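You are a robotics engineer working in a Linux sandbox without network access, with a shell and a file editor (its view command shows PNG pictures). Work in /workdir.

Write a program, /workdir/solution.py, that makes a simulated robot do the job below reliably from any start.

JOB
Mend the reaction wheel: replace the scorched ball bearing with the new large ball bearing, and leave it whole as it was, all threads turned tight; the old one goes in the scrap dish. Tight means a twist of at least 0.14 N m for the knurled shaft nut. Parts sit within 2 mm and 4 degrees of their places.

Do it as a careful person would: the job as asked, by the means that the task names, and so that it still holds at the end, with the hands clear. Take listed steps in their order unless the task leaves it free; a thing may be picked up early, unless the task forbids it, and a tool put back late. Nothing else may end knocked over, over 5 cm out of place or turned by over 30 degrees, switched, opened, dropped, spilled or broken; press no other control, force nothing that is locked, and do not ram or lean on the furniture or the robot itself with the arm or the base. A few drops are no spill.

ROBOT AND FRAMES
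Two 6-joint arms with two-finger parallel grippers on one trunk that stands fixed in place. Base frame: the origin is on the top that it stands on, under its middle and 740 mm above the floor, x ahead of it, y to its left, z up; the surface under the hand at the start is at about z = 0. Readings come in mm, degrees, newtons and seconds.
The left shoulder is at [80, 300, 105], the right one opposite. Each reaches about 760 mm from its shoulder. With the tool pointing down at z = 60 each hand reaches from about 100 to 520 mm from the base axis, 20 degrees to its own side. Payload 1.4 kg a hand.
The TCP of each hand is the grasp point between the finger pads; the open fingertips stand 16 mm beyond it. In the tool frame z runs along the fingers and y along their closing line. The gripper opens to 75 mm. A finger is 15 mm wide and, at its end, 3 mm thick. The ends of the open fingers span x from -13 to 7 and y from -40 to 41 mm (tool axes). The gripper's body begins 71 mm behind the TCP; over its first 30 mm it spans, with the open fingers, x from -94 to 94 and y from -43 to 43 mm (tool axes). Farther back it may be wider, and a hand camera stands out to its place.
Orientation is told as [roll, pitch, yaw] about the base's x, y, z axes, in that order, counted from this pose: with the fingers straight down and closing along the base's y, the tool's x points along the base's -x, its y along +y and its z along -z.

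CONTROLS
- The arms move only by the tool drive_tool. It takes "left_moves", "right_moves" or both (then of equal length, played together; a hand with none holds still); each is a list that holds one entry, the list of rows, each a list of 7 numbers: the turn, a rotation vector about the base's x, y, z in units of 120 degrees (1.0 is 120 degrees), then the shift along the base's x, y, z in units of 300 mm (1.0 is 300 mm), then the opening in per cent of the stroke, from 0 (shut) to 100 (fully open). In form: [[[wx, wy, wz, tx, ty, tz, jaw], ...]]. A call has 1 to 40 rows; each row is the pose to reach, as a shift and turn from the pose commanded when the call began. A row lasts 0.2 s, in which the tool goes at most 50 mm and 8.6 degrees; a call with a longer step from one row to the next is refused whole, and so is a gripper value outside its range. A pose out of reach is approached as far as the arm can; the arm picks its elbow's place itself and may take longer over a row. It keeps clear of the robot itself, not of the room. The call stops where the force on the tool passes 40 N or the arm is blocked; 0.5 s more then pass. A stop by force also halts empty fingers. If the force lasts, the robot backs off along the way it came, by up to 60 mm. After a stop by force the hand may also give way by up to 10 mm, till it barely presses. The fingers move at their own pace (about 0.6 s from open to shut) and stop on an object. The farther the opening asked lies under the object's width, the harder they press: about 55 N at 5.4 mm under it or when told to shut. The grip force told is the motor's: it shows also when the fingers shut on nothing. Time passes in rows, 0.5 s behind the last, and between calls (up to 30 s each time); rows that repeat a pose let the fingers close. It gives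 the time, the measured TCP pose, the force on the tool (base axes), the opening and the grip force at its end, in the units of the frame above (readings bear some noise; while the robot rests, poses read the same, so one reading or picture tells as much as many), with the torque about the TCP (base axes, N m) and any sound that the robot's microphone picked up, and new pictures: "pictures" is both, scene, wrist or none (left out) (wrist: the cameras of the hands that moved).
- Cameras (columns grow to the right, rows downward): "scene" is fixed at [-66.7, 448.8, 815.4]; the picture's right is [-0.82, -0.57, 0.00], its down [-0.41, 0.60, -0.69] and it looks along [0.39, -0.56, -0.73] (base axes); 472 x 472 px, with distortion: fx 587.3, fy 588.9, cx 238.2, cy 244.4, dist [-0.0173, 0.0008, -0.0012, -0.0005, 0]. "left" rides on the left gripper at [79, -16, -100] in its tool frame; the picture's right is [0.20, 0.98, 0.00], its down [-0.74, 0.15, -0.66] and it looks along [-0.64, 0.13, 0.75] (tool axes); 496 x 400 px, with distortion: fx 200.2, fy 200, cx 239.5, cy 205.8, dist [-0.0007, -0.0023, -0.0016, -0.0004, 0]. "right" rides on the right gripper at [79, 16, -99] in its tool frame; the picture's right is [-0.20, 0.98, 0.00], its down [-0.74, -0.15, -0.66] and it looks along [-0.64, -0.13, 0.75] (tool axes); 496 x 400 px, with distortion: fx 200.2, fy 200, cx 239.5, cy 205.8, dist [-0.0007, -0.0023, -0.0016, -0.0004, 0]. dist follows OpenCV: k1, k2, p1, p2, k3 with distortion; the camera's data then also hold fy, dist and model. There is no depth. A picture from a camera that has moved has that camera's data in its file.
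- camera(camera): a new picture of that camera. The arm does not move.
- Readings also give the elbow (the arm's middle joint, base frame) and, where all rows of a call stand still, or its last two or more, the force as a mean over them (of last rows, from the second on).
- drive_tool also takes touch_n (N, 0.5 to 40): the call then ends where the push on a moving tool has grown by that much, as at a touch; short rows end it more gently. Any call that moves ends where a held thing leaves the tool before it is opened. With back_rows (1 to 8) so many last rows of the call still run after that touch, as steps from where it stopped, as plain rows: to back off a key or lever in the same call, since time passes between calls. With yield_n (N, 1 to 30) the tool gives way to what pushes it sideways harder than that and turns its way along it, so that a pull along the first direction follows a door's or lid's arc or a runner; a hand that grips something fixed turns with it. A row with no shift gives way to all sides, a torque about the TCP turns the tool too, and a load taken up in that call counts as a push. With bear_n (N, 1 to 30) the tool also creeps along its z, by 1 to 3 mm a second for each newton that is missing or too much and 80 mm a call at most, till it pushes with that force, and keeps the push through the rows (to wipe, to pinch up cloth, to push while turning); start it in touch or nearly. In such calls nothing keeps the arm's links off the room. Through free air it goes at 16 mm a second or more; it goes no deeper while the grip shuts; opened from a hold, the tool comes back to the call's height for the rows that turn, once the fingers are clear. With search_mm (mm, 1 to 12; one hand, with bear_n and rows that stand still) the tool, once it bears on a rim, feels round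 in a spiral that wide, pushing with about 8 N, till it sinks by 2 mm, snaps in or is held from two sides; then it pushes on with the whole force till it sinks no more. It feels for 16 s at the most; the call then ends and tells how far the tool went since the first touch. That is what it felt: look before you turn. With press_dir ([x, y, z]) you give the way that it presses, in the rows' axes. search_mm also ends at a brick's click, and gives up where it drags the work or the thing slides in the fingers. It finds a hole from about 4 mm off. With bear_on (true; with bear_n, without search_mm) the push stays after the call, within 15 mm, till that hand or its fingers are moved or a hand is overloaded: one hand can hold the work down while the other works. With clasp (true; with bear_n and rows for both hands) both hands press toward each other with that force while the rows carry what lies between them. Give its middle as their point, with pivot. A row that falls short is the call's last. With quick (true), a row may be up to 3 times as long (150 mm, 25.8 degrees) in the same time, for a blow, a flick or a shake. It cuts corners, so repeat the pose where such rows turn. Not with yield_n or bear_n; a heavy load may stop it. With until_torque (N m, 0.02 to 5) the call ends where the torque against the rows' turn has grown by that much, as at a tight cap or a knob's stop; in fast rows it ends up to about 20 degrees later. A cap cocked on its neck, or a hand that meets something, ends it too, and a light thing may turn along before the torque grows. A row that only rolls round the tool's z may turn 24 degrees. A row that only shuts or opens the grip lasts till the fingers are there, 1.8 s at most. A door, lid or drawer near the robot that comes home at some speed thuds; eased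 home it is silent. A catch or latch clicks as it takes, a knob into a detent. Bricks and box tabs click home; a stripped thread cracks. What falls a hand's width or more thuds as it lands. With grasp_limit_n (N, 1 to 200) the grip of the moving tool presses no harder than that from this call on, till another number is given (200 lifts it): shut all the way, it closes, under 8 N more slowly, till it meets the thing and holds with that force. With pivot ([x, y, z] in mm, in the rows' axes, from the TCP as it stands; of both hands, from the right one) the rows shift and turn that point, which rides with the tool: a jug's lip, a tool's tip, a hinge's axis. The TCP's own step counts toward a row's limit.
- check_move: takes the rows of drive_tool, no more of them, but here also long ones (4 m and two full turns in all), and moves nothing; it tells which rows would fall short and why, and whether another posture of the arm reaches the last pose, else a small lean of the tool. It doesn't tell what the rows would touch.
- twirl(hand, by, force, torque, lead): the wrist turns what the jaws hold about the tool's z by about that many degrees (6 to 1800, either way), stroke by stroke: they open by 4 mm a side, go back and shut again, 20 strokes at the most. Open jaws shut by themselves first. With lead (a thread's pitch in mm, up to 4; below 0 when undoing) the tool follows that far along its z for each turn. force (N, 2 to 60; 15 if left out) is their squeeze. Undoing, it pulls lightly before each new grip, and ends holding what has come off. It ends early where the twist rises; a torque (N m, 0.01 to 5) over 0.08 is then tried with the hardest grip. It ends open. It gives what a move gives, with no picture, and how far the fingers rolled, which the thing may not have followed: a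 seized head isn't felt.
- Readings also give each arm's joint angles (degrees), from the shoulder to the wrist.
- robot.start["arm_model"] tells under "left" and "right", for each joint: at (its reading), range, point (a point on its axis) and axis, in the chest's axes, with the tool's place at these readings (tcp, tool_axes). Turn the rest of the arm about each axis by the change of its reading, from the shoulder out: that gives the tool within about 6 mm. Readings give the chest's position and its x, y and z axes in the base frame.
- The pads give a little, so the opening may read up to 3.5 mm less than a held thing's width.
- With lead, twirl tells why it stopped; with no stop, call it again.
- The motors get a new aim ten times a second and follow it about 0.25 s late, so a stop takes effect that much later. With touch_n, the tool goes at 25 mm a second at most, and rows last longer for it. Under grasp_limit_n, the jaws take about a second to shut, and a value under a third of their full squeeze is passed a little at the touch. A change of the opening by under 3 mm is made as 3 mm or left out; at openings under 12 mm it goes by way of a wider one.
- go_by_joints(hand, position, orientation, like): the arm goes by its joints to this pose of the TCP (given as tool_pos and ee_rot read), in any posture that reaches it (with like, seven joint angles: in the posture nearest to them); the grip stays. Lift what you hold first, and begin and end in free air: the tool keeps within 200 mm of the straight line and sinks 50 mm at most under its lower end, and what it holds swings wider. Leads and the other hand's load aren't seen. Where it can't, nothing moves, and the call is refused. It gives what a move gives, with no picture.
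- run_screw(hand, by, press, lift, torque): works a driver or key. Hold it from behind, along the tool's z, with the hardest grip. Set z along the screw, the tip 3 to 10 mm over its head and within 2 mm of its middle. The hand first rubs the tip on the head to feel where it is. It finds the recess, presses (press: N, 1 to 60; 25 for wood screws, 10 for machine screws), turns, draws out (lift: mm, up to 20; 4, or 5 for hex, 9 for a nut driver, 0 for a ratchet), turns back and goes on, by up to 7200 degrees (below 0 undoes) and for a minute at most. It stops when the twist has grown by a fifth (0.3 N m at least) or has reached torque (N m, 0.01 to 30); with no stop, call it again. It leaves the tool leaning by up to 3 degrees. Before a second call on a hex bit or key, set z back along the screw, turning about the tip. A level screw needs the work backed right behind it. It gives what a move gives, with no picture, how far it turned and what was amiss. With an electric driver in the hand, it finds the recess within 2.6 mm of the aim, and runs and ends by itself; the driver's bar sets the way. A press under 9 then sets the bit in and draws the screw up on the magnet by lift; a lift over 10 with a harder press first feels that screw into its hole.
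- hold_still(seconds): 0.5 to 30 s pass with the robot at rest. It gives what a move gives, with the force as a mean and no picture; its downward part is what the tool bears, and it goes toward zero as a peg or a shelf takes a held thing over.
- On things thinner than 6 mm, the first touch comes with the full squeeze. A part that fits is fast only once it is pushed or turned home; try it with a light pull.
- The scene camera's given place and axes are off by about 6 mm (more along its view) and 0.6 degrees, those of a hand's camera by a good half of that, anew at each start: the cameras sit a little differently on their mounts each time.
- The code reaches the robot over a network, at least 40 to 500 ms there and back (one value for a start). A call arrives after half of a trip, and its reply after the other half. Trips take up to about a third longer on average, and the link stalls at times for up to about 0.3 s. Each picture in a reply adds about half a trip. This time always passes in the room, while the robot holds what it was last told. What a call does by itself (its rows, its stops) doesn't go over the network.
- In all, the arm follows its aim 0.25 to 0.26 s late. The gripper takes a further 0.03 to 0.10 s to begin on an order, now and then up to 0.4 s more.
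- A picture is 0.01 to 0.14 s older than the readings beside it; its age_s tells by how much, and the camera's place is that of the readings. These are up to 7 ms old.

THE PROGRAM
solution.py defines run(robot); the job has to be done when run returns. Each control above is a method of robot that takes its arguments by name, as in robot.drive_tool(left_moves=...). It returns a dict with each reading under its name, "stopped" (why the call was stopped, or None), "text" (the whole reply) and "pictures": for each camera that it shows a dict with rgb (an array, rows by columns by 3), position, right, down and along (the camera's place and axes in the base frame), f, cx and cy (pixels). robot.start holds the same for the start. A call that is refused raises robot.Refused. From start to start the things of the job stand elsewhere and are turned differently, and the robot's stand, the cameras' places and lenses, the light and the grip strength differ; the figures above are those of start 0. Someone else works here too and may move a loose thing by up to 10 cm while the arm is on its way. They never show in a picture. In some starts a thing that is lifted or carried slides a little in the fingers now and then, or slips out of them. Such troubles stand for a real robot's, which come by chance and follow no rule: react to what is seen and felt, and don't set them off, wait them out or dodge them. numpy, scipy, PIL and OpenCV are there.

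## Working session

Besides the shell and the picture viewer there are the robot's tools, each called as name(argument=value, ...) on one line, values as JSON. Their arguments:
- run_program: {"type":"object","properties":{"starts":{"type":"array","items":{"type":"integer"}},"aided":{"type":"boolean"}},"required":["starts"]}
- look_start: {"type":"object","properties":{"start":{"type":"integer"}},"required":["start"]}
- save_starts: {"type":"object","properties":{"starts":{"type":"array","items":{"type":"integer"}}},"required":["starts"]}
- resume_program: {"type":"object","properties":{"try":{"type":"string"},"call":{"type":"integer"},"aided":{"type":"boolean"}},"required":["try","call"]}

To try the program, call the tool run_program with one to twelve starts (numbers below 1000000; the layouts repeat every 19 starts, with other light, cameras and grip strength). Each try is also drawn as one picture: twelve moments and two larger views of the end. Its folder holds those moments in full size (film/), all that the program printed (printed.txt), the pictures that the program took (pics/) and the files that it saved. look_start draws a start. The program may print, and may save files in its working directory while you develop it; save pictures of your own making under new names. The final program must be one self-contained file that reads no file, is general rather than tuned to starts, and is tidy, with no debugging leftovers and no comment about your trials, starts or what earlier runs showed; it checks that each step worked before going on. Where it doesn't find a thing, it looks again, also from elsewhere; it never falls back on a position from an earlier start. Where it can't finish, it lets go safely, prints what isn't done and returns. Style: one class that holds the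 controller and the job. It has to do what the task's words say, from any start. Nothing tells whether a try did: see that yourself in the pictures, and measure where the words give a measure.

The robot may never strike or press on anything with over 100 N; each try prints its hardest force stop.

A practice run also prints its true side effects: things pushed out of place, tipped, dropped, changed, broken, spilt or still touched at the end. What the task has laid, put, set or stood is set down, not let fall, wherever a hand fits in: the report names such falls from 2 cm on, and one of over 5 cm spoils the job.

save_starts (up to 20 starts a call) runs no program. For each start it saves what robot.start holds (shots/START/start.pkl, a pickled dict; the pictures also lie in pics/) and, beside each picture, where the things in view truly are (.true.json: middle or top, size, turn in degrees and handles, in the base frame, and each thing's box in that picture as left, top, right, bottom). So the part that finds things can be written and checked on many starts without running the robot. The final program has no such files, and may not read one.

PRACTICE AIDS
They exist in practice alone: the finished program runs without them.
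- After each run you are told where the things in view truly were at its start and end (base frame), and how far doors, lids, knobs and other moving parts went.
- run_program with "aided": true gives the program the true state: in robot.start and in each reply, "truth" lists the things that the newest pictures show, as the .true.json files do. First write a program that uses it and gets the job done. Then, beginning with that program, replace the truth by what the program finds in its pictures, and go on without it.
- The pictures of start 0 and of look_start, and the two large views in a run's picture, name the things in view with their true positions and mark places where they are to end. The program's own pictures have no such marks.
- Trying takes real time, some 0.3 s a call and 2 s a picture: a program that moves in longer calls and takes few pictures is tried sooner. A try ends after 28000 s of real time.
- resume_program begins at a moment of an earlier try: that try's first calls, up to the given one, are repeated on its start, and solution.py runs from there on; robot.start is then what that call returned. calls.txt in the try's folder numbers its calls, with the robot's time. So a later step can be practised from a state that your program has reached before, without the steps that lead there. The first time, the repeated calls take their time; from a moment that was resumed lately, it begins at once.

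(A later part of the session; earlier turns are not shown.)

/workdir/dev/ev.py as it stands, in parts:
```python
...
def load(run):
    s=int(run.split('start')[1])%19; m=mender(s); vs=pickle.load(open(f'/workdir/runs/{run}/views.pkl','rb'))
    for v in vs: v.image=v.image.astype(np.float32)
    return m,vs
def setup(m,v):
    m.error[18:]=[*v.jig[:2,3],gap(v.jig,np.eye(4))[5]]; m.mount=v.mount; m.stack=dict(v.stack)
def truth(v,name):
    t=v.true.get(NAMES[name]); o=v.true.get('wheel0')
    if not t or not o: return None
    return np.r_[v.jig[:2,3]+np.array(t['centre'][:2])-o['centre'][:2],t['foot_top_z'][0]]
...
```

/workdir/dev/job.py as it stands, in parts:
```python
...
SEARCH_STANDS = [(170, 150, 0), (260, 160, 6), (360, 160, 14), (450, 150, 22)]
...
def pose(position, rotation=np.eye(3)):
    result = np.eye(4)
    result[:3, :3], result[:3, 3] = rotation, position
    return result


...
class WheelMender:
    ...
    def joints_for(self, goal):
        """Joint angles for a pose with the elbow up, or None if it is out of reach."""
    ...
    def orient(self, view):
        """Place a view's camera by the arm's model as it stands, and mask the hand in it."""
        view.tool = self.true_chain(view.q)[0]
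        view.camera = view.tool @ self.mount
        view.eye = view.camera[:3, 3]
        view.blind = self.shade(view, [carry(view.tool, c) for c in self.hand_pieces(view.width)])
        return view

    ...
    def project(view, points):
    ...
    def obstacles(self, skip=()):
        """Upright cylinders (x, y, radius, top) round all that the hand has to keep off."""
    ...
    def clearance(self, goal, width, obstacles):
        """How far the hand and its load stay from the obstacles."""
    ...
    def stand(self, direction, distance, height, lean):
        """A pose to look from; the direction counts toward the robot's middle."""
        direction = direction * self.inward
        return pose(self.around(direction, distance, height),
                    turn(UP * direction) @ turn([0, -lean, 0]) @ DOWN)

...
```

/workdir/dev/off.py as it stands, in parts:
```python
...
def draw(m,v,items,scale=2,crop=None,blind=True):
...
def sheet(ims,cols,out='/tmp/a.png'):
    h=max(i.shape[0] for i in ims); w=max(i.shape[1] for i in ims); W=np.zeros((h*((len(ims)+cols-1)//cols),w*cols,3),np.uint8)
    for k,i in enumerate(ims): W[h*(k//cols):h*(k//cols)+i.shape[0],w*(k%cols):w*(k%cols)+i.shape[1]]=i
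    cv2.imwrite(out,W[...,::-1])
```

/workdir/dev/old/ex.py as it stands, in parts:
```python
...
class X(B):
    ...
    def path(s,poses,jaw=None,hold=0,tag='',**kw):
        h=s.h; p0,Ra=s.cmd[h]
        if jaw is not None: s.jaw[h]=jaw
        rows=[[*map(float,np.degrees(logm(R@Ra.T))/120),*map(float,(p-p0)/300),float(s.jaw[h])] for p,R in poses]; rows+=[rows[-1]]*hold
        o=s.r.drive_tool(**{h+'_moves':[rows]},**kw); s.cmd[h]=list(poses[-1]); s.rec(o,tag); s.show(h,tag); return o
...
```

run_program(starts=[0,18,4], aided=true)

```text
start 0: the program ran to its end; ended at 558 s after 219 calls; force stops 0; side effects: none; picture: runs/017_start0/film.png
truly, at the start (base frame, mm): large ball bearing middle [182.0, -40.0, 5.0], turned 69.0 degrees; wheel cover middle [270.0, 80.0, 61.0], turned -90.0 degrees; scrap dish inside top [320.0, -210.0, 4.0], turned -90.0 degrees; scrap dish middle [320.0, -210.0, 11.0], turned -90.0 degrees; leaflet middle [584.0, -38.0, 133.0], turned -91.0 degrees
truly, at the end (base frame, mm): wheel cover middle [270.0, 80.0, 61.0], turned -91.0 degrees; scorched ball bearing middle [327.0, -216.0, 9.0], turned -106.0 degrees; scrap dish inside top [320.0, -210.0, 4.0], turned -90.0 degrees; metal wrist band middle [197.0, -720.0, 30.0], turned -90.0 degrees; scrap dish middle [320.0, -210.0, 11.0], turned -90.0 degrees; leaflet middle [584.0, -38.0, 133.0], turned -91.0 degrees; wrist band tester test button middle [347.0, -835.0, 83.0], slid to -0.0 (shut 0.0, open 5.0); metal wrist band middle [197.0, -862.0, 30.0], turned -60.0 degrees
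truly, parts that move: wrist band tester test button slides from 0 (shut) to 5 (open) mm: -0 at the start, -0 to -0 on the way, -0 at the end
it cover 51 0.60 at [1.51 0.76 29.95] tilt [-0.2 0.1] moved [0.2 -0.2 0.1 -0.1 -0.3] sd [0.12 0.09 0.15 0.10 0.12]
     fit cover 52 0.61 at [1.53 0.76 29.98] tilt [-0.2 0.1] moved [0.9 -0.9 -0.9 -0.2 -0.3] sd [0.12 0.10 0.15 0.10 0.12]
 207 t538 go [-1.6 1.8 116.9] miss [-0.7 1.0 -0.0 0.2 0.3 -0.1] F [-1.2 1.8 -2.2] Tz 0.00 w 28.9 
     reg True [0.31 0.44 0.61 0.04 -0.07 -0.18]
     fit cover 52 0.62 at [1.77 -0.94 30.99] tilt [-0.6 0.4] moved [0.2 -0.1 0.3 -0.2 -0.3] sd [0.12 0.10 0.15 0.11 0.12]
     fit cover 53 0.63 at [1.83 -0.97 31.00] tilt [-0.7 0.5] moved [0.9 -0.9 -0.7 -0.3 -0.3] sd [0.12 0.10 0.15 0.11 0.12]
 208 t540 go [-1.4 1.6 103.5] miss [-1.2 0.8 -2.8 -0.1 0.1 0.1] F [0.6 -0.7 5.1] Tz 0.01 w 28.9 {'push': -0.0}
 209 t541 go [-1.4 1.6 103.5] miss [-0.4 -0.1 -3.3 0.4 0.6 0.1] F [0.9 -2.4 1.5] Tz -0.01 w 28.9 {'push': -0.0}
   !! 210 None ['heard: snap']
 210 t543 go [-1.4 1.6 103.5] miss [0.1 -0.6 -0.2 0.0 0.2 0.1] F [-2.0 1.0 8.8] Tz -0.14 w 28.9 {'push': -8.7}
 211 t544 go [-1.4 1.6 103.5] miss [-0.0 -0.5 0.2 -0.4 -0.1 0.1] F [-2.4 1.4 13.3] Tz -0.12 w 28.9 {'push': -15.4}
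 212 t546 go [-1.4 1.6 103.5] miss [0.0 -0.5 0.5 -0.1 0.1 0.1] F [1.7 -4.2 19.9] Tz -0.01 w 28.9 {'push': -22.1}
 213 t547 go [-1.4 1.6 103.5] miss [-0.1 -0.4 1.4 -0.3 -0.0 0.1] F [-2.1 1.8 21.7] Tz -0.09 w 28.9 {'push': -28.8}
 214 t548 go [-1.4 1.6 103.5] miss [0.9 -1.5 2.7 -0.5 -0.3 0.1] F [-0.6 -1.4 27.7] Tz -0.14 w 28.9 {'push': -35.5}
 215 t552 go [-1.4 1.6 100.8] miss [0.5 -0.7 -4.4 0.0 0.1 0.0] F [1.0 -2.2 0.4] Tz -0.08 w 28.9 
 216 jaw 42 -> 42.1 0.1 moved [0.3 -0.3 -0.1 -0.1 -0.1 0.0]
 217 t554 go [-1.1 1.3 130.4] miss [-0.2 -0.9 -0.5 -0.2 0.0 -0.2] F [0.3 0.8 -1.8] Tz -0.04 w 45.9 
     reg True [-0.92 0.05 -0.20 0.12 0.18 0.15]
     fit cover 59 0.65 at [0.26 -0.16 17.33] tilt [-0.2 0.2] moved [0.3 -0.2 0.5 -0.2 -0.2] sd [0.12 0.11 0.18 0.13 0.13]
     shaft height cover -0.67
The wheel is mended.
 218 jaw 75 -> 75.1 0.0 moved [0.0 -0.1 0.1 -0.1 -0.1 -0.0]
 219 t558 go [-1.9 2.1 165.0] miss [-0.7 1.5 1.1 -0.1 -0.1 0.1] F [-1.2 2.3 -2.0] Tz -0.02 w 75.1 
== end: checkpoint 219 t=558 bias [0.15 0.05 0.07 -0.22 0.17 0.01] lag [0.41 0.82 0.65 0.32 0.26 0.51] err [0.1 0.1 0.2 2.5 1.1 0.7] jig [260.2 80.3 0.2] {'dish': '[54 -298]', 'old bearing': '[55 -298]'}
   TRUTH large bal [0 0] z26 tilt1 | wheel cov [0 0] z18 tilt0 | scrap dis [50 -290] z0 tilt0 | flywheel [0 0] z26 tilt1 | small bal [0 0] z54 tilt1 | knurled s [0 0] z65 tilt0 | scorched  [57 -296] z4 tilt0

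start 18: the program ran to its end; ended at 69 s after 29 calls; force stops 0; side effects: none; picture: runs/017_start18/film.png
truly, at the start (base frame, mm): large ball bearing middle [126.0, 196.0, 5.0], turned -130.0 degrees; wheel cover middle [270.0, 180.0, 61.0], turned -90.0 degrees; scrap dish inside top [276.0, -7.0, 4.0], turned 2.0 degrees; leaflet middle [512.0, 130.0, 133.0], turned -78.0 degrees; scrap dish middle [276.0, -7.0, 11.0], turned 2.0 degrees
truly, at the end (base frame, mm): large ball bearing middle [126.0, 196.0, 5.0], turned -130.0 degrees; wheel cover middle [270.0, 180.0, 61.0], turned -90.0 degrees; metal wrist band middle [197.0, -620.0, 30.0], turned -90.0 degrees; wrist band tester test button middle [347.0, -735.0, 83.0], slid to -0.0 (shut 0.0, open 5.0); metal wrist band middle [197.0, -762.0, 30.0], turned -60.0 degrees
truly, parts that move: wrist band tester test button slides from 0 (shut) to 5 (open) mm: -0 at the start, -0 to -0 on the way, -0 at the end
 -0.5 0.0] F [-1.5 3.1 -0.9] Tz 0.00 w 75.0 {'jaw': 75}
     reg False 
 18 t48 go [105.4 -23.0 160.0] miss [0.6 -1.3 2.3 -0.3 -0.5 -0.1] F [-0.3 0.7 -0.6] Tz -0.03 w 75.0 {'jaw': 75}
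     reg True [1.05 0.41 -0.26 0.14 -0.25 -0.24]
     fit new bearing 8 0.13 at [169.78 110.57 0.69] tilt [-0.0 -0.0] moved [-5.9 7.1 0.7 0.0 -0.0] sd [1.67 1.00 2.17 0.30 0.30]
 19 t51 go [117.2 -171.4 150.0] miss [2.6 2.1 -1.4 0.2 0.1 0.3] F [-4.0 3.2 -2.4] Tz -0.04 w 75.0 {'jaw': 75}
     reg False 
 20 t54 go [31.5 168.4 160.0] miss [1.0 -3.3 0.4 -0.5 0.0 0.0] F [0.1 -0.7 -0.2] Tz 0.01 w 75.0 {'jaw': 75}
     reg True [-0.67 0.31 -0.22 -0.06 0.12 0.12]
 21 t56 go [133.1 80.1 160.0] miss [0.6 -1.2 2.6 0.1 -0.4 -0.2] F [-2.4 1.3 -1.3] Tz -0.01 w 75.0 {'jaw': 75}
     reg True [-0.84 -0.06 -0.07 -0.08 0.12 0.19]
 22 t59 go [6.3 241.2 160.0] miss [-0.8 0.5 -1.5 -0.3 0.1 0.3] F [1.4 0.1 1.1] Tz 0.02 w 75.0 {'jaw': 75}
     reg False 
     fit new bearing 7 0.12 at [180.02 53.98 -0.17] tilt [-0.0 -0.0] moved [-8.1 -10.0 -0.2 0.0 -0.0] sd [2.16 0.93 2.02 0.30 0.30]
 23 t60 go [-38.8 303.5 160.0] miss [1.3 1.7 -1.1 0.1 -0.1 0.1] F [-0.5 -1.5 -1.4] Tz 0.04 w 75.0 {'jaw': 75}
     reg False 
 24 t63 go [129.5 186.5 160.0] miss [-3.7 -0.6 1.0 0.5 0.2 0.2] F [-2.0 0.0 -1.3] Tz -0.03 w 75.0 {'jaw': 75}
     reg False 
     fit new bearing 9 0.15 at [165.55 57.84 -0.11] tilt [-0.0 0.0] moved [-5.8 -9.9 -0.1 -0.0 -0.0] sd [1.30 0.78 2.21 0.30 0.30]
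 25 t64 go [95.1 287.2 160.0] miss [-0.0 0.3 0.0 0.3 -0.0 -0.2] F [1.2 -2.0 -0.7] Tz 0.04 w 75.0 {'jaw': 75}
     reg False 
 26 t66 go [32.7 373.4 160.0] miss [1.0 2.4 -1.3 -0.2 0.1 0.2] F [-0.5 0.2 0.0] Tz 0.02 w 75.0 {'jaw': 75}
     reg False 
 27 t67 go [97.0 436.4 150.0] miss [3.6 -1.0 -0.3 -0.2 -0.1 -0.1] F [-3.5 -4.1 -2.2] Tz -0.02 w 75.0 {'jaw': 75}
     reg False 
Stopped, as the new bearing was not found. Not done: find the things, take the cover off, take the nut off, take the flywheel off, scrap the old bearing, fit the new bearing, fit the flywheel, fit the small bearing, tighten the nut, fit the cover.
 28 jaw 75 -> 75.0 0.0 moved [-0.1 0.3 0.1 0.0 0.0 0.0]
 29 t69 go [93.4 437.8 165.0] miss [-0.4 -0.6 0.2 -0.2 0.1 0.0] F [-2.3 -2.0 -2.3] Tz -0.01 w 75.0 
== end: checkpoint 29 t=69 bias [0.14 0.47 -0.62 0.22 -0.02 0.08] lag [0.37 0.56 0.59 0.18 0.29 0.40] err [-0.7 -0.0 -1.0 -2.7 1.4 -0.5] jig [287.9 184.8 1.6] {'dish': '[10 -185]'}
   TRUTH large bal [-144 16] z0 tilt0 | wheel cov [0 0] z18 tilt0 | scrap dis [6 -187] z0 tilt0

start 4: the program ran to its end; ended at 425 s after 203 calls; force stops 0; side effects: none; picture: runs/017_start4/film.png
truly, at the start (base frame, mm): large ball bearing middle [53.0, 124.0, 5.0], turned -17.0 degrees; wheel cover middle [270.0, 180.0, 61.0], turned -90.0 degrees; scrap dish inside top [320.0, -110.0, 4.0], turned -90.0 degrees; leaflet middle [539.0, 178.0, 133.0], turned -94.0 degrees; scrap dish middle [320.0, -110.0, 11.0], turned -90.0 degrees; metal wrist band middle [197.0, -620.0, 30.0], turned -90.0 degrees; wrist band tester test button middle [347.0, -735.0, 83.0], slid to -0.0 (shut 0.0, open 5.0)
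truly, at the end (base frame, mm): wheel cover middle [270.0, 180.0, 61.0], turned -90.0 degrees; scorched ball bearing middle [321.0, -111.0, 9.0], turned -118.0 degrees; scrap dish inside top [320.0, -110.0, 4.0], turned -90.0 degrees; metal wrist band middle [197.0, -620.0, 30.0], turned -90.0 degrees; leaflet middle [539.0, 178.0, 133.0], turned -94.0 degrees; wrist band tester test button middle [347.0, -735.0, 83.0], slid to -0.0 (shut 0.0, open 5.0); scrap dish middle [320.0, -110.0, 11.0], turned -90.0 degrees; metal wrist band middle [197.0, -762.0, 30.0], turned -60.0 degrees
truly, parts that move: wrist band tester test button slides from 0 (shut) to 5 (open) mm: -0 at the start, -0 to -0 on the way, -0 at the end
over 49 0.57 at [-1.08 -0.96 28.85] tilt [0.1 0.1] moved [0.1 -0.1 0.3 -0.1 -0.2] sd [0.14 0.09 0.15 0.12 0.14]
     fit cover 48 0.56 at [-1.14 -0.98 28.95] tilt [0.1 0.1] moved [0.9 -0.6 -1.6 -0.1 -0.2] sd [0.14 0.09 0.15 0.12 0.14]
 191 t411 go [-1.0 0.3 117.3] miss [-0.4 -0.1 0.3 0.1 0.2 0.3] F [-1.7 0.6 -2.3] Tz 0.03 w 28.9 
     reg True [-0.16 -0.08 0.12 0.03 0.02 0.12]
     fit cover 40 0.48 at [0.44 -0.06 29.92] tilt [0.0 -0.0] moved [-0.1 -0.0 0.1 0.0 0.2] sd [0.15 0.11 0.19 0.14 0.16]
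     fit cover 43 0.50 at [0.56 -0.30 30.22] tilt [-0.2 0.4] moved [0.1 -0.3 -0.6 -0.3 -0.1] sd [0.15 0.10 0.16 0.13 0.16]
 192 t412 go [-1.2 0.5 104.2] miss [-0.5 0.1 -2.0 -0.0 -0.0 0.2] F [-0.4 -1.2 3.4] Tz -0.02 w 28.9 {'push': -0.0}
 193 t413 go [-1.2 0.5 104.2] miss [-0.1 -0.0 -2.4 0.2 0.4 0.1] F [2.7 -1.9 -0.2] Tz 0.02 w 28.9 {'push': -0.0}
 194 t414 go [-1.2 0.5 104.2] miss [-0.4 0.1 -1.5 0.2 0.3 0.1] F [-0.1 0.0 9.7] Tz -0.01 w 28.9 {'push': -8.7}
   !! 195 None ['heard: snap']
 195 t415 go [-1.2 0.5 104.2] miss [-0.9 0.4 0.1 0.1 0.2 0.1] F [-0.4 1.8 15.7] Tz -0.02 w 28.9 {'push': -15.4}
 196 t416 go [-1.2 0.5 104.2] miss [-1.0 0.3 0.5 0.1 0.2 0.0] F [-0.3 -0.4 22.0] Tz -0.10 w 28.9 {'push': -22.1}
 197 t417 go [-1.2 0.5 104.2] miss [-1.2 0.4 2.1 -0.1 -0.2 0.0] F [-2.3 2.1 25.1] Tz -0.08 w 28.9 {'push': -28.8}
 198 t418 go [-1.2 0.5 104.2] miss [0.0 -0.2 1.9 -0.1 -0.1 0.0] F [0.5 -0.3 29.6] Tz -0.06 w 28.9 {'push': -35.5}
 199 t421 go [-1.2 0.5 102.3] miss [-0.4 0.2 -3.2 0.2 0.3 0.0] F [2.3 -0.6 0.1] Tz -0.05 w 28.9 
 200 jaw 42 -> 41.8 0.1 moved [-0.0 0.0 0.1 -0.0 -0.0 -0.0]
 201 t423 go [-1.8 1.0 130.6] miss [-1.8 1.1 -1.0 0.1 0.1 0.0] F [1.9 0.2 -0.3] Tz -0.02 w 45.9 
     reg True [-0.40 1.14 -0.32 0.43 0.26 0.17]
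     fit cover 56 0.61 at [0.01 -0.09 17.41] tilt [-0.0 0.1] moved [0.0 -0.1 -1.0 -0.1 -0.0] sd [0.12 0.09 0.16 0.12 0.13]
     shaft height cover -0.59
The wheel is mended.
 202 jaw 75 -> 74.8 0.0 moved [-0.2 0.2 0.7 -0.1 -0.3 -0.0]
 203 t425 go [-0.6 1.2 165.0] miss [-0.7 0.1 3.4 -0.3 -0.3 0.0] F [-2.4 2.1 -2.1] Tz -0.02 w 74.8 
== end: checkpoint 203 t=425 bias [-0.11 -0.10 0.04 -0.10 0.02 0.11] lag [0.26 0.80 0.39 0.36 0.48 0.48] err [-1.0 -0.1 -0.1 -0.3 0.2 -1.4] jig [273.8 185.0 1.4] {'dish': '[45 -299]', 'old bearing': '[44 -297]'}
   TRUTH large bal [0 0] z26 tilt0 | wheel cov [0 0] z18 tilt0 | scrap dis [50 -290] z0 tilt0 | flywheel [0 0] z27 tilt0 | small bal [0 0] z54 tilt0 | knurled s [0 0] z65 tilt0 | scorched  [51 -291] z4 tilt0
```

```bash
cd /workdir; grep -v "reg True" runs/017_start18/printed.txt | head -50 | cut -c1-200; for r in 017_start0 017_start4; do grep -E "^==|Trying|!!" runs/$r/printed.txt | cut -c1-110; done; ls runs/017_start18/pics
```

```text
== find the things: checkpoint 0 t=0 bias [0.00 0.00 0.00 0.00 0.00 0.00] lag [0.45 0.70 0.60 0.30 0.50 0.65] err [0.0 0.0 0.0 0.0 0.0 0.0] jig [0.0 0.0 0.0] {}
   TRUTH large bal [-144 16] z0 tilt0 | wheel cov [0 0] z18 tilt0 | scrap dis [6 -187] z0 tilt0
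 1 t3 go [211.8 -468.7 185.0] miss [1.7 1.5 -0.5 0.4 -0.3 -0.6] F [0.6 -0.2 0.9] Tz 0.00 w 75.0 
 2 t6 go [240.9 396.2 200.0] miss [0.1 -0.4 -1.1 -0.7 -0.4 -0.1] F [0.6 0.3 0.7] Tz 0.00 w 75.0 {'jaw': 75}
 3 t8 go [264.9 300.0 200.0] miss [1.7 0.7 -0.8 0.1 0.4 1.4] F [0.8 0.3 1.4] Tz -0.01 w 75.0 {'jaw': 75}
 4 t10 go [237.4 197.5 200.0] miss [-1.4 0.7 1.9 -0.1 -0.7 0.1] F [-0.2 1.0 -0.2] Tz 0.00 w 75.0 {'jaw': 75}
 5 t12 go [177.5 132.1 200.0] miss [0.9 -3.6 0.2 0.2 -0.1 -0.4] F [0.5 0.3 0.1] Tz -0.01 w 75.0 {'jaw': 75}
 6 t14 go [95.5 98.1 200.0] miss [1.9 0.9 1.6 -0.3 -0.0 -0.1] F [0.4 1.4 -1.6] Tz -0.08 w 75.0 {'jaw': 75}
     reg False 
     dish None
     dish None
     dish (107, np.float64(0.97), '[7.2 -187.1 -1.9]', 4)
     dish (105, np.float64(0.95), '[6.2 -186.5 0.3]', 4)
     dish (98, np.float64(0.89), '[5.6 -187.8 0.8]', 5)
     fit new bearing 9 0.15 at [196.04 79.39 1.62] tilt [0.0 0.0] moved [-1.6 11.1 1.6 -0.0 0.0] sd [2.39 0.60 1.96 0.30 0.30]
     fit new bearing 8 0.13 at [200.35 84.12 1.04] tilt [-0.0 -0.0] moved [-2.4 -13.2 1.0 0.0 -0.0] sd [2.61 0.64 1.86 0.30 0.30]
 7 t21 go [-189.2 -94.7 203.7] miss [0.8 1.4 -0.9 0.1 -0.1 0.0] F [0.4 1.3 -1.2] Tz 0.00 w 75.0 
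 8 t23 go [-157.7 -129.3 160.0] miss [-0.2 -1.6 -1.0 -0.0 0.4 -0.3] F [-0.6 -0.2 -0.2] Tz -0.01 w 75.0 {'jaw': 75}
 9 t24 go [-85.9 -99.1 160.0] miss [-2.1 4.4 -0.8 0.4 0.1 -0.6] F [0.1 0.1 0.8] Tz 0.00 w 75.0 {'jaw': 75}
 10 t26 go [-130.7 -226.1 160.0] miss [-0.9 -1.8 -0.6 -0.2 -0.1 0.5] F [-0.2 4.2 -2.5] Tz -0.03 w 75.0 {'jaw': 75}
     reg False 
 11 t29 go [-27.5 -49.0 160.0] miss [-2.0 -1.0 -1.5 -0.1 0.2 -0.6] F [2.0 -1.8 1.6] Tz 0.03 w 75.0 {'jaw': 75}
     fit new bearing 7 0.12 at [179.63 85.03 -1.54] tilt [-0.0 -0.0] moved [-9.7 -13.6 -1.5 0.0 -0.0] sd [2.28 0.90 1.98 0.30 0.30]
 12 t31 go [-33.4 -183.8 160.0] miss [1.9 -1.5 -1.4 -0.0 -0.3 0.3] F [-1.2 1.7 -0.4] Tz -0.01 w 75.0 {'jaw': 75}
 13 t33 go [14.4 16.4 160.0] miss [-4.0 -2.0 2.8 -0.4 0.2 -0.4] F [1.8 -2.4 0.2] Tz 0.01 w 75.0 {'jaw': 75}
 14 t35 go [48.8 -113.7 160.0] miss [3.8 2.0 0.8 0.4 0.1 0.5] F [-2.2 2.1 -1.3] Tz -0.03 w 75.0 {'jaw': 75}
 15 t38 go [-104.8 -312.6 150.0] miss [0.2 1.5 3.1 -0.1 -0.1 0.1] F [-1.4 3.3 -2.2] Tz 0.00 w 75.0 {'jaw': 75}
     reg False 
 16 t42 go [34.4 91.2 160.0] miss [0.1 -0.2 -1.6 -0.4 0.3 0.2] F [2.2 0.8 0.8] Tz 0.02 w 75.0 {'jaw': 75}
 17 t46 go [16.3 -258.7 150.0] miss [0.3 -0.4 -2.2 0.3 -0.5 0.0] F [-1.5 3.1 -0.9] Tz 0.00 w 75.0 {'jaw': 75}
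     reg False 
 18 t48 go [105.4 -23.0 160.0] miss [0.6 -1.3 2.3 -0.3 -0.5 -0.1] F [-0.3 0.7 -0.6] Tz -0.03 w 75.0 {'jaw': 75}
     fit new bearing 8 0.13 at [169.78 110.57 0.69] tilt [-0.0 -0.0] moved [-5.9 7.1 0.7 0.0 -0.0] sd [1.67 1.00 2.17 0.30 0.30]
 19 t51 go [117.2 -171.4 150.0] miss [2.6 2.1 -1.4 0.2 0.1 0.3] F [-4.0 3.2 -2.4] Tz -0.04 w 75.0 {'jaw': 75}
     reg False 
 20 t54 go [31.5 168.4 160.0] miss [1.0 -3.3 0.4 -0.5 0.0 0.0] F [0.1 -0.7 -0.2] Tz 0.01 w 75.0 {'jaw': 75}
 21 t56 go [133.1 80.1 160.0] miss [0.6 -1.2 2.6 0.1 -0.4 -0.2] F [-2.4 1.3 -1.3] Tz -0.01 w 75.0 {'jaw': 75}
 22 t59 go [6.3 241.2 160.0] miss [-0.8 0.5 -1.5 -0.3 0.1 0.3] F [1.4 0.1 1.1] Tz 0.02 w 75.0 {'jaw': 75}
     reg False 
     fit new bearing 7 0.12 at [180.02 53.98 -0.17] tilt [-0.0 -0.0] moved [-8.1 -10.0 -0.2 0.0 -0.0] sd [2.16 0.93 2.02 0.30 0.30]
 23 t60 go [-38.8 303.5 160.0] miss [1.3 1.7 -1.1 0.1 -0.1 0.1] F [-0.5 -1.5 -1.4] Tz 0.04 w 75.0 {'jaw': 75}
     reg False 
 24 t63 go [129.5 186.5 160.0] miss [-3.7 -0.6 1.0 0.5 0.2 0.2] F [-2.0 0.0 -1.3] Tz -0.03 w 75.0 {'jaw': 75}
     reg False 
     fit new bearing 9 0.15 at [165.55 57.84 -0.11] tilt [-0.0 0.0] moved [-5.8 -9.9 -0.1 -0.0 -0.0] sd [1.30 0.78 2.21 0.30 0.30]
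 25 t64 go [95.1 287.2 160.0] miss [-0.0 0.3 0.0 0.3 -0.0 -0.2] F [1.2 -2.0 -0.7] Tz 0.04 w 75.0 {'jaw': 75}
     reg False 
 26 t66 go [32.7 373.4 160.0] miss [1.0 2.4 -1.3 -0.2 0.1 0.2] F [-0.5 0.2 0.0] Tz 0.02 w 75.0 {'jaw': 75}
     reg False 
 27 t67 go [97.0 436.4 150.0] miss [3.6 -1.0 -0.3 -0.2 -0.1 -0.1] F [-3.5 -4.1 -2.2] Tz -0.02 w 75.0 {'jaw': 75}
== find the things: checkpoint 0 t=0 bias [0.00 0.00 0.00 0.00 0.00 0.00] lag [0.45 0.70 0.60 0.30 0.50 0.65] 
== take the cover off: checkpoint 6 t=17 bias [-0.06 -0.15 0.04 0.05 -0.00 0.02] lag [0.56 0.59 0.38 0.21 0.32
   !! 13 None ['heard: pop']
== take the nut off: checkpoint 18 t=47 bias [0.07 0.21 -0.26 0.11 -0.20 -0.05] lag [0.41 0.69 0.73 0.25 0.29 
== take the flywheel off: checkpoint 63 t=174 bias [-0.23 -0.08 -0.07 -0.01 -0.09 -0.59] lag [0.44 0.68 0.54 0
== scrap the old bearing: checkpoint 77 t=205 bias [-0.17 -0.35 0.00 0.25 -0.26 -0.39] lag [0.47 0.66 0.47 0.2
== fit the new bearing: checkpoint 92 t=239 bias [-0.18 -0.61 0.79 -0.43 -0.12 -0.11] lag [0.48 0.51 0.30 0.15
== fit the flywheel: checkpoint 112 t=279 bias [-0.22 -0.13 -0.19 0.08 -0.21 0.03] lag [0.42 0.79 0.45 0.25 0.
== fit the small bearing: checkpoint 135 t=325 bias [-0.13 -0.08 -0.34 0.27 0.12 -0.07] lag [0.47 0.72 0.52 0.
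== tighten the nut: checkpoint 136 t=327 bias [-0.14 -0.04 -0.34 0.22 0.12 -0.07] lag [0.46 0.74 0.52 0.28 0.3
   !! 178 stopped in row 22 (left hand): the torque grew by the amount asked; the commanded pose is now the me
   !! 183 stopped in row 27 (left hand): the held thing left the tool; the commanded pose is now the measured 
Trying again, as the nut slipped out of the fingers.
== recover: checkpoint 184 t=489 bias [-0.08 0.26 -0.56 0.26 0.24 -0.18] lag [0.33 0.65 0.71 0.39 0.27 0.51] e
== recovered: checkpoint 187 t=495 bias [-0.12 0.02 -0.59 0.13 0.19 0.04] lag [0.36 0.79 0.69 0.32 0.25 0.63] 
   !! 191 stopped in row 4 (left hand): the torque grew by the amount asked; the commanded pose is now the mea
   !! 195 stopped in row 4 (left hand): the torque grew by the amount asked; the commanded pose is now the mea
== fit the cover: checkpoint 198 t=515 bias [-0.15 -0.16 -0.27 -0.15 0.13 0.05] lag [0.40 0.73 0.87 0.27 0.28 
   !! 210 None ['heard: snap']
== end: checkpoint 219 t=558 bias [0.15 0.05 0.07 -0.22 0.17 0.01] lag [0.41 0.82 0.65 0.32 0.26 0.51] err [0.
== find the things: checkpoint 0 t=0 bias [0.00 0.00 0.00 0.00 0.00 0.00] lag [0.45 0.70 0.60 0.30 0.50 0.65] 
== take the cover off: checkpoint 6 t=13 bias [0.23 0.04 -0.11 -0.04 0.13 0.16] lag [0.59 0.49 0.35 0.26 0.29 
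   !! 10 None ['heard: pop']
== take the nut off: checkpoint 15 t=36 bias [0.13 0.02 0.13 -0.25 0.03 -0.07] lag [0.46 0.48 0.48 0.38 0.34 0
== take the flywheel off: checkpoint 55 t=140 bias [0.22 -0.34 0.29 -0.15 0.26 -0.03] lag [0.23 0.48 0.67 0.42
== scrap the old bearing: checkpoint 68 t=164 bias [0.13 0.04 -0.17 0.04 -0.09 0.16] lag [0.28 0.68 0.42 0.31 
== fit the new bearing: checkpoint 81 t=190 bias [0.12 0.19 -0.62 0.39 0.19 0.07] lag [0.31 1.02 0.47 0.32 0.2
== fit the flywheel: checkpoint 106 t=224 bias [0.03 -0.17 -0.13 0.01 -0.11 -0.01] lag [0.57 0.42 0.72 0.53 0.
== fit the small bearing: checkpoint 127 t=259 bias [0.05 -0.08 -0.16 0.03 0.17 -0.12] lag [0.56 0.35 0.67 0.3
== tighten the nut: checkpoint 128 t=260 bias [0.10 -0.02 -0.16 -0.02 0.21 -0.04] lag [0.59 0.38 0.67 0.37 0.3
   !! 174 stopped in row 21 (left hand): the torque grew by the amount asked; the commanded pose is now the me
   !! 178 stopped in row 4 (left hand): the torque grew by the amount asked; the commanded pose is now the mea
== fit the cover: checkpoint 181 t=391 bias [-0.15 0.03 -0.20 0.08 -0.10 -0.12] lag [0.42 0.35 0.48 0.57 0.46 
   !! 195 None ['heard: snap']
== end: checkpoint 203 t=425 bias [-0.11 -0.10 0.04 -0.10 0.02 0.11] lag [0.26 0.80 0.39 0.36 0.48 0.48] err [
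000_left.json
000_left.png
000_right.json
000_right.png
000_scene.json
000_scene.png
002_left.json
002_left.png
004_left.json
004_left.png
005_left.json
005_left.png
006_left.json
006_left.png
008_left.json
008_left.png
009_left.json
009_left.png
011_left.json
011_left.png
012_left.json
012_left.png
013_left.json
013_left.png
014_left.json
014_left.png
016_left.json
016_left.png
017_left.json
017_left.png
018_left.json
018_left.png
020_left.json
020_left.png
021_left.json
021_left.png
023_left.json
023_left.png
024_left.json
024_left.png
026_left.json
026_left.png
027_left.json
027_left.png
029_left.json
029_left.png
030_left.json
030_left.png
031_left.json
031_left.png
033_left.json
033_left.png
034_left.json
034_left.png
035_left.json
035_left.png
037_left.json
037_left.png
039_left.json
039_left.png
```

View /workdir/runs/017_start18/film.png

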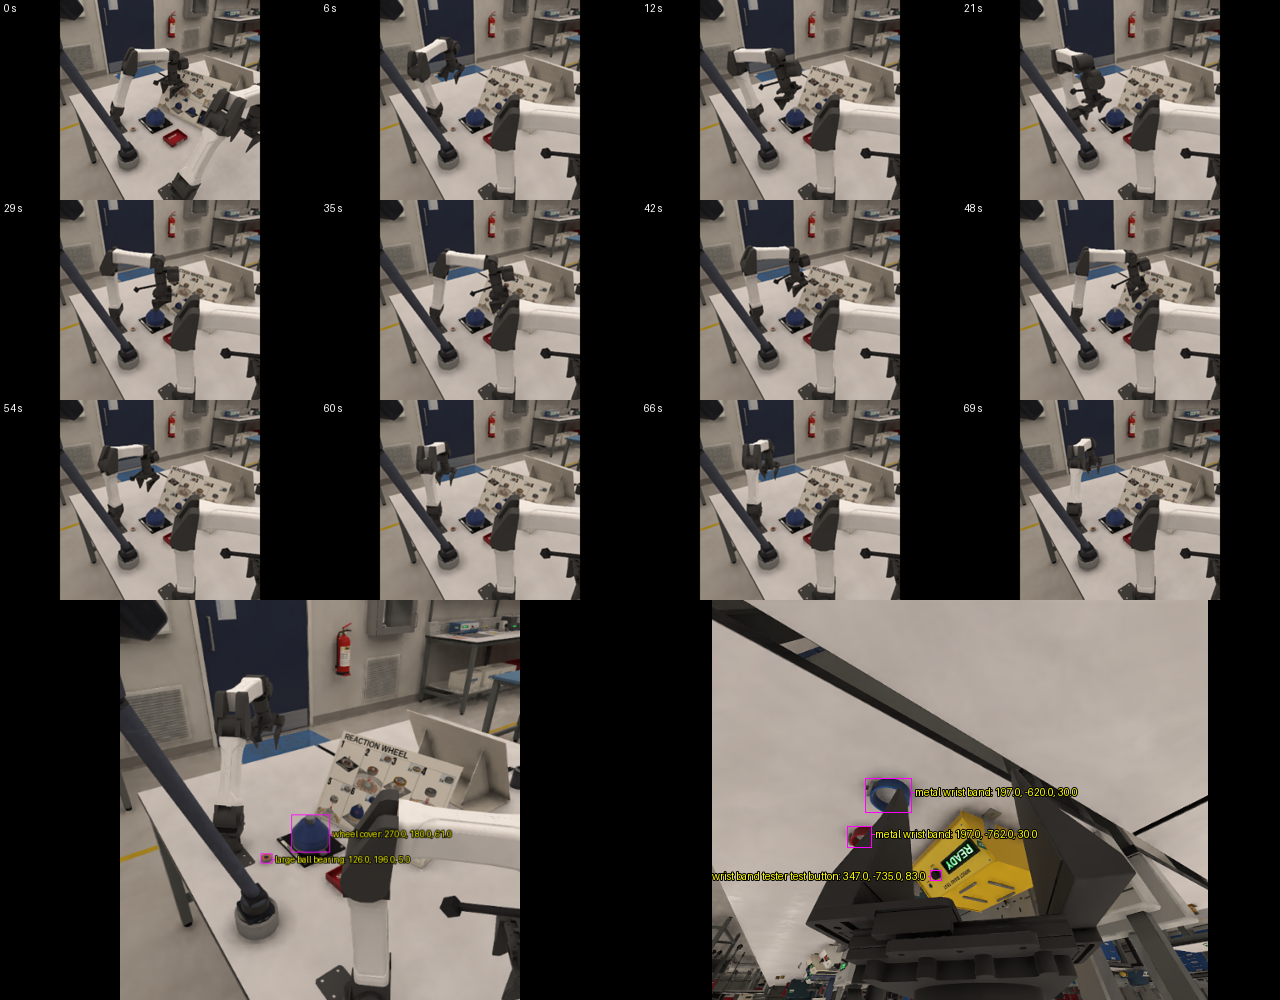

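```bash
cd /workdir; cat > /tmp/e7.py <<'EOF'
import sys; sys.path.insert(0,'/workdir/dev')
from ev import *
m,vs=load('017_start18'); ims=[]
for v in vs[:12]:
    setup(m,v); m.orient(v) if not hasattr(v,'eye') else None
    t=truth(v,'new bearing'); print(v.n, m.project(v,t), v.eye, np.linalg.norm(t-v.eye))
    ims.append(draw(m,v,[(pose(t),'new bearing')],1))
sheet(ims,4)
for row in SEARCH_STANDS+[(150,120,0),(150,140,-10),(170,130,-10),(190,130,-10),(190,150,0),(180,140,0)]:
    s=m.stand(56,*row); print(row,m.joints_for(s),m.clearance(s,75,m.obstacles()))
print(m.limits)
EOF
python3 /tmp/e7.py
```

```text
6 [209.13 -85.96] [147.09 234.18 278.18] 279.674771310132
6 [   5.18 -593.16] [160.63 336.86 279.83] 309.40044570724655
6 [ 119.1  -217.98] [169.86 288.61 279.63] 293.8205573961474
6 [272.61 -46.47] [111.26 202.4  276.73] 278.78893760831824
6 [343.95 -60.27] [ 62.21 186.08 276.61] 289.0159258525964
8 [347.35 -70.04] [ 91.87 139.1  251.49] 264.4930591754031
9 [308.94 -80.84] [139.02 147.71 249.17] 255.13105087354694
10 [  793.   -1181.25] [119.47  53.4  237.47] 281.36356334717357
11 [248.75 -93.26] [179.3  181.76 251.26] 254.60943356093452
12 [ 537.49 -987.09] [186.51  81.95 239.14] 270.99812103945084
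13 [ 195.84 -152.62] [210.92 222.57 247.11] 257.0396063869383
14 [  428.78 -1347.9 ] [242.74 126.07 234.85] 265.9152122994061
(170, 150, 0) [ 56.   -12.39 109.89  82.5   90.    -0.  ] 3.0
(260, 160, 6) [56.    1.93 93.91 78.16 90.   -0.  ] 59.95113347862598
(360, 160, 14) [56.   16.87 76.32 72.8  90.   -0.  ] 100.26075539192846
(450, 150, 22) [56.   30.81 59.74 67.44 90.   -0.  ] 103.4678292733793
(150, 120, 0) [ 56.   -17.21 120.25  76.96  90.    -0.  ] -17.00000000000003
(150, 140, -10) None -2.2075525635951507
(170, 130, -10) [ 56.    -3.68 109.57  84.1   90.    -0.  ] 17.792447436404885
(190, 130, -10) [ 56.     0.67 105.35  83.98  90.    -0.  ] 37.792447436404856
(190, 150, 0) [ 56.    -8.06 106.37  81.69  90.    -0.  ] 22.99999999999997
(180, 140, 0) [ 56.   -10.4  110.59  79.8   90.    -0.  ] 12.999999999999986
[[-145.5  170.5]
 [ -85.5  115.5]
 [   4.5  172.5]
 [ -85.5   85.5]
 [   4.5  175.5]
 [-115.5  115.5]]
```

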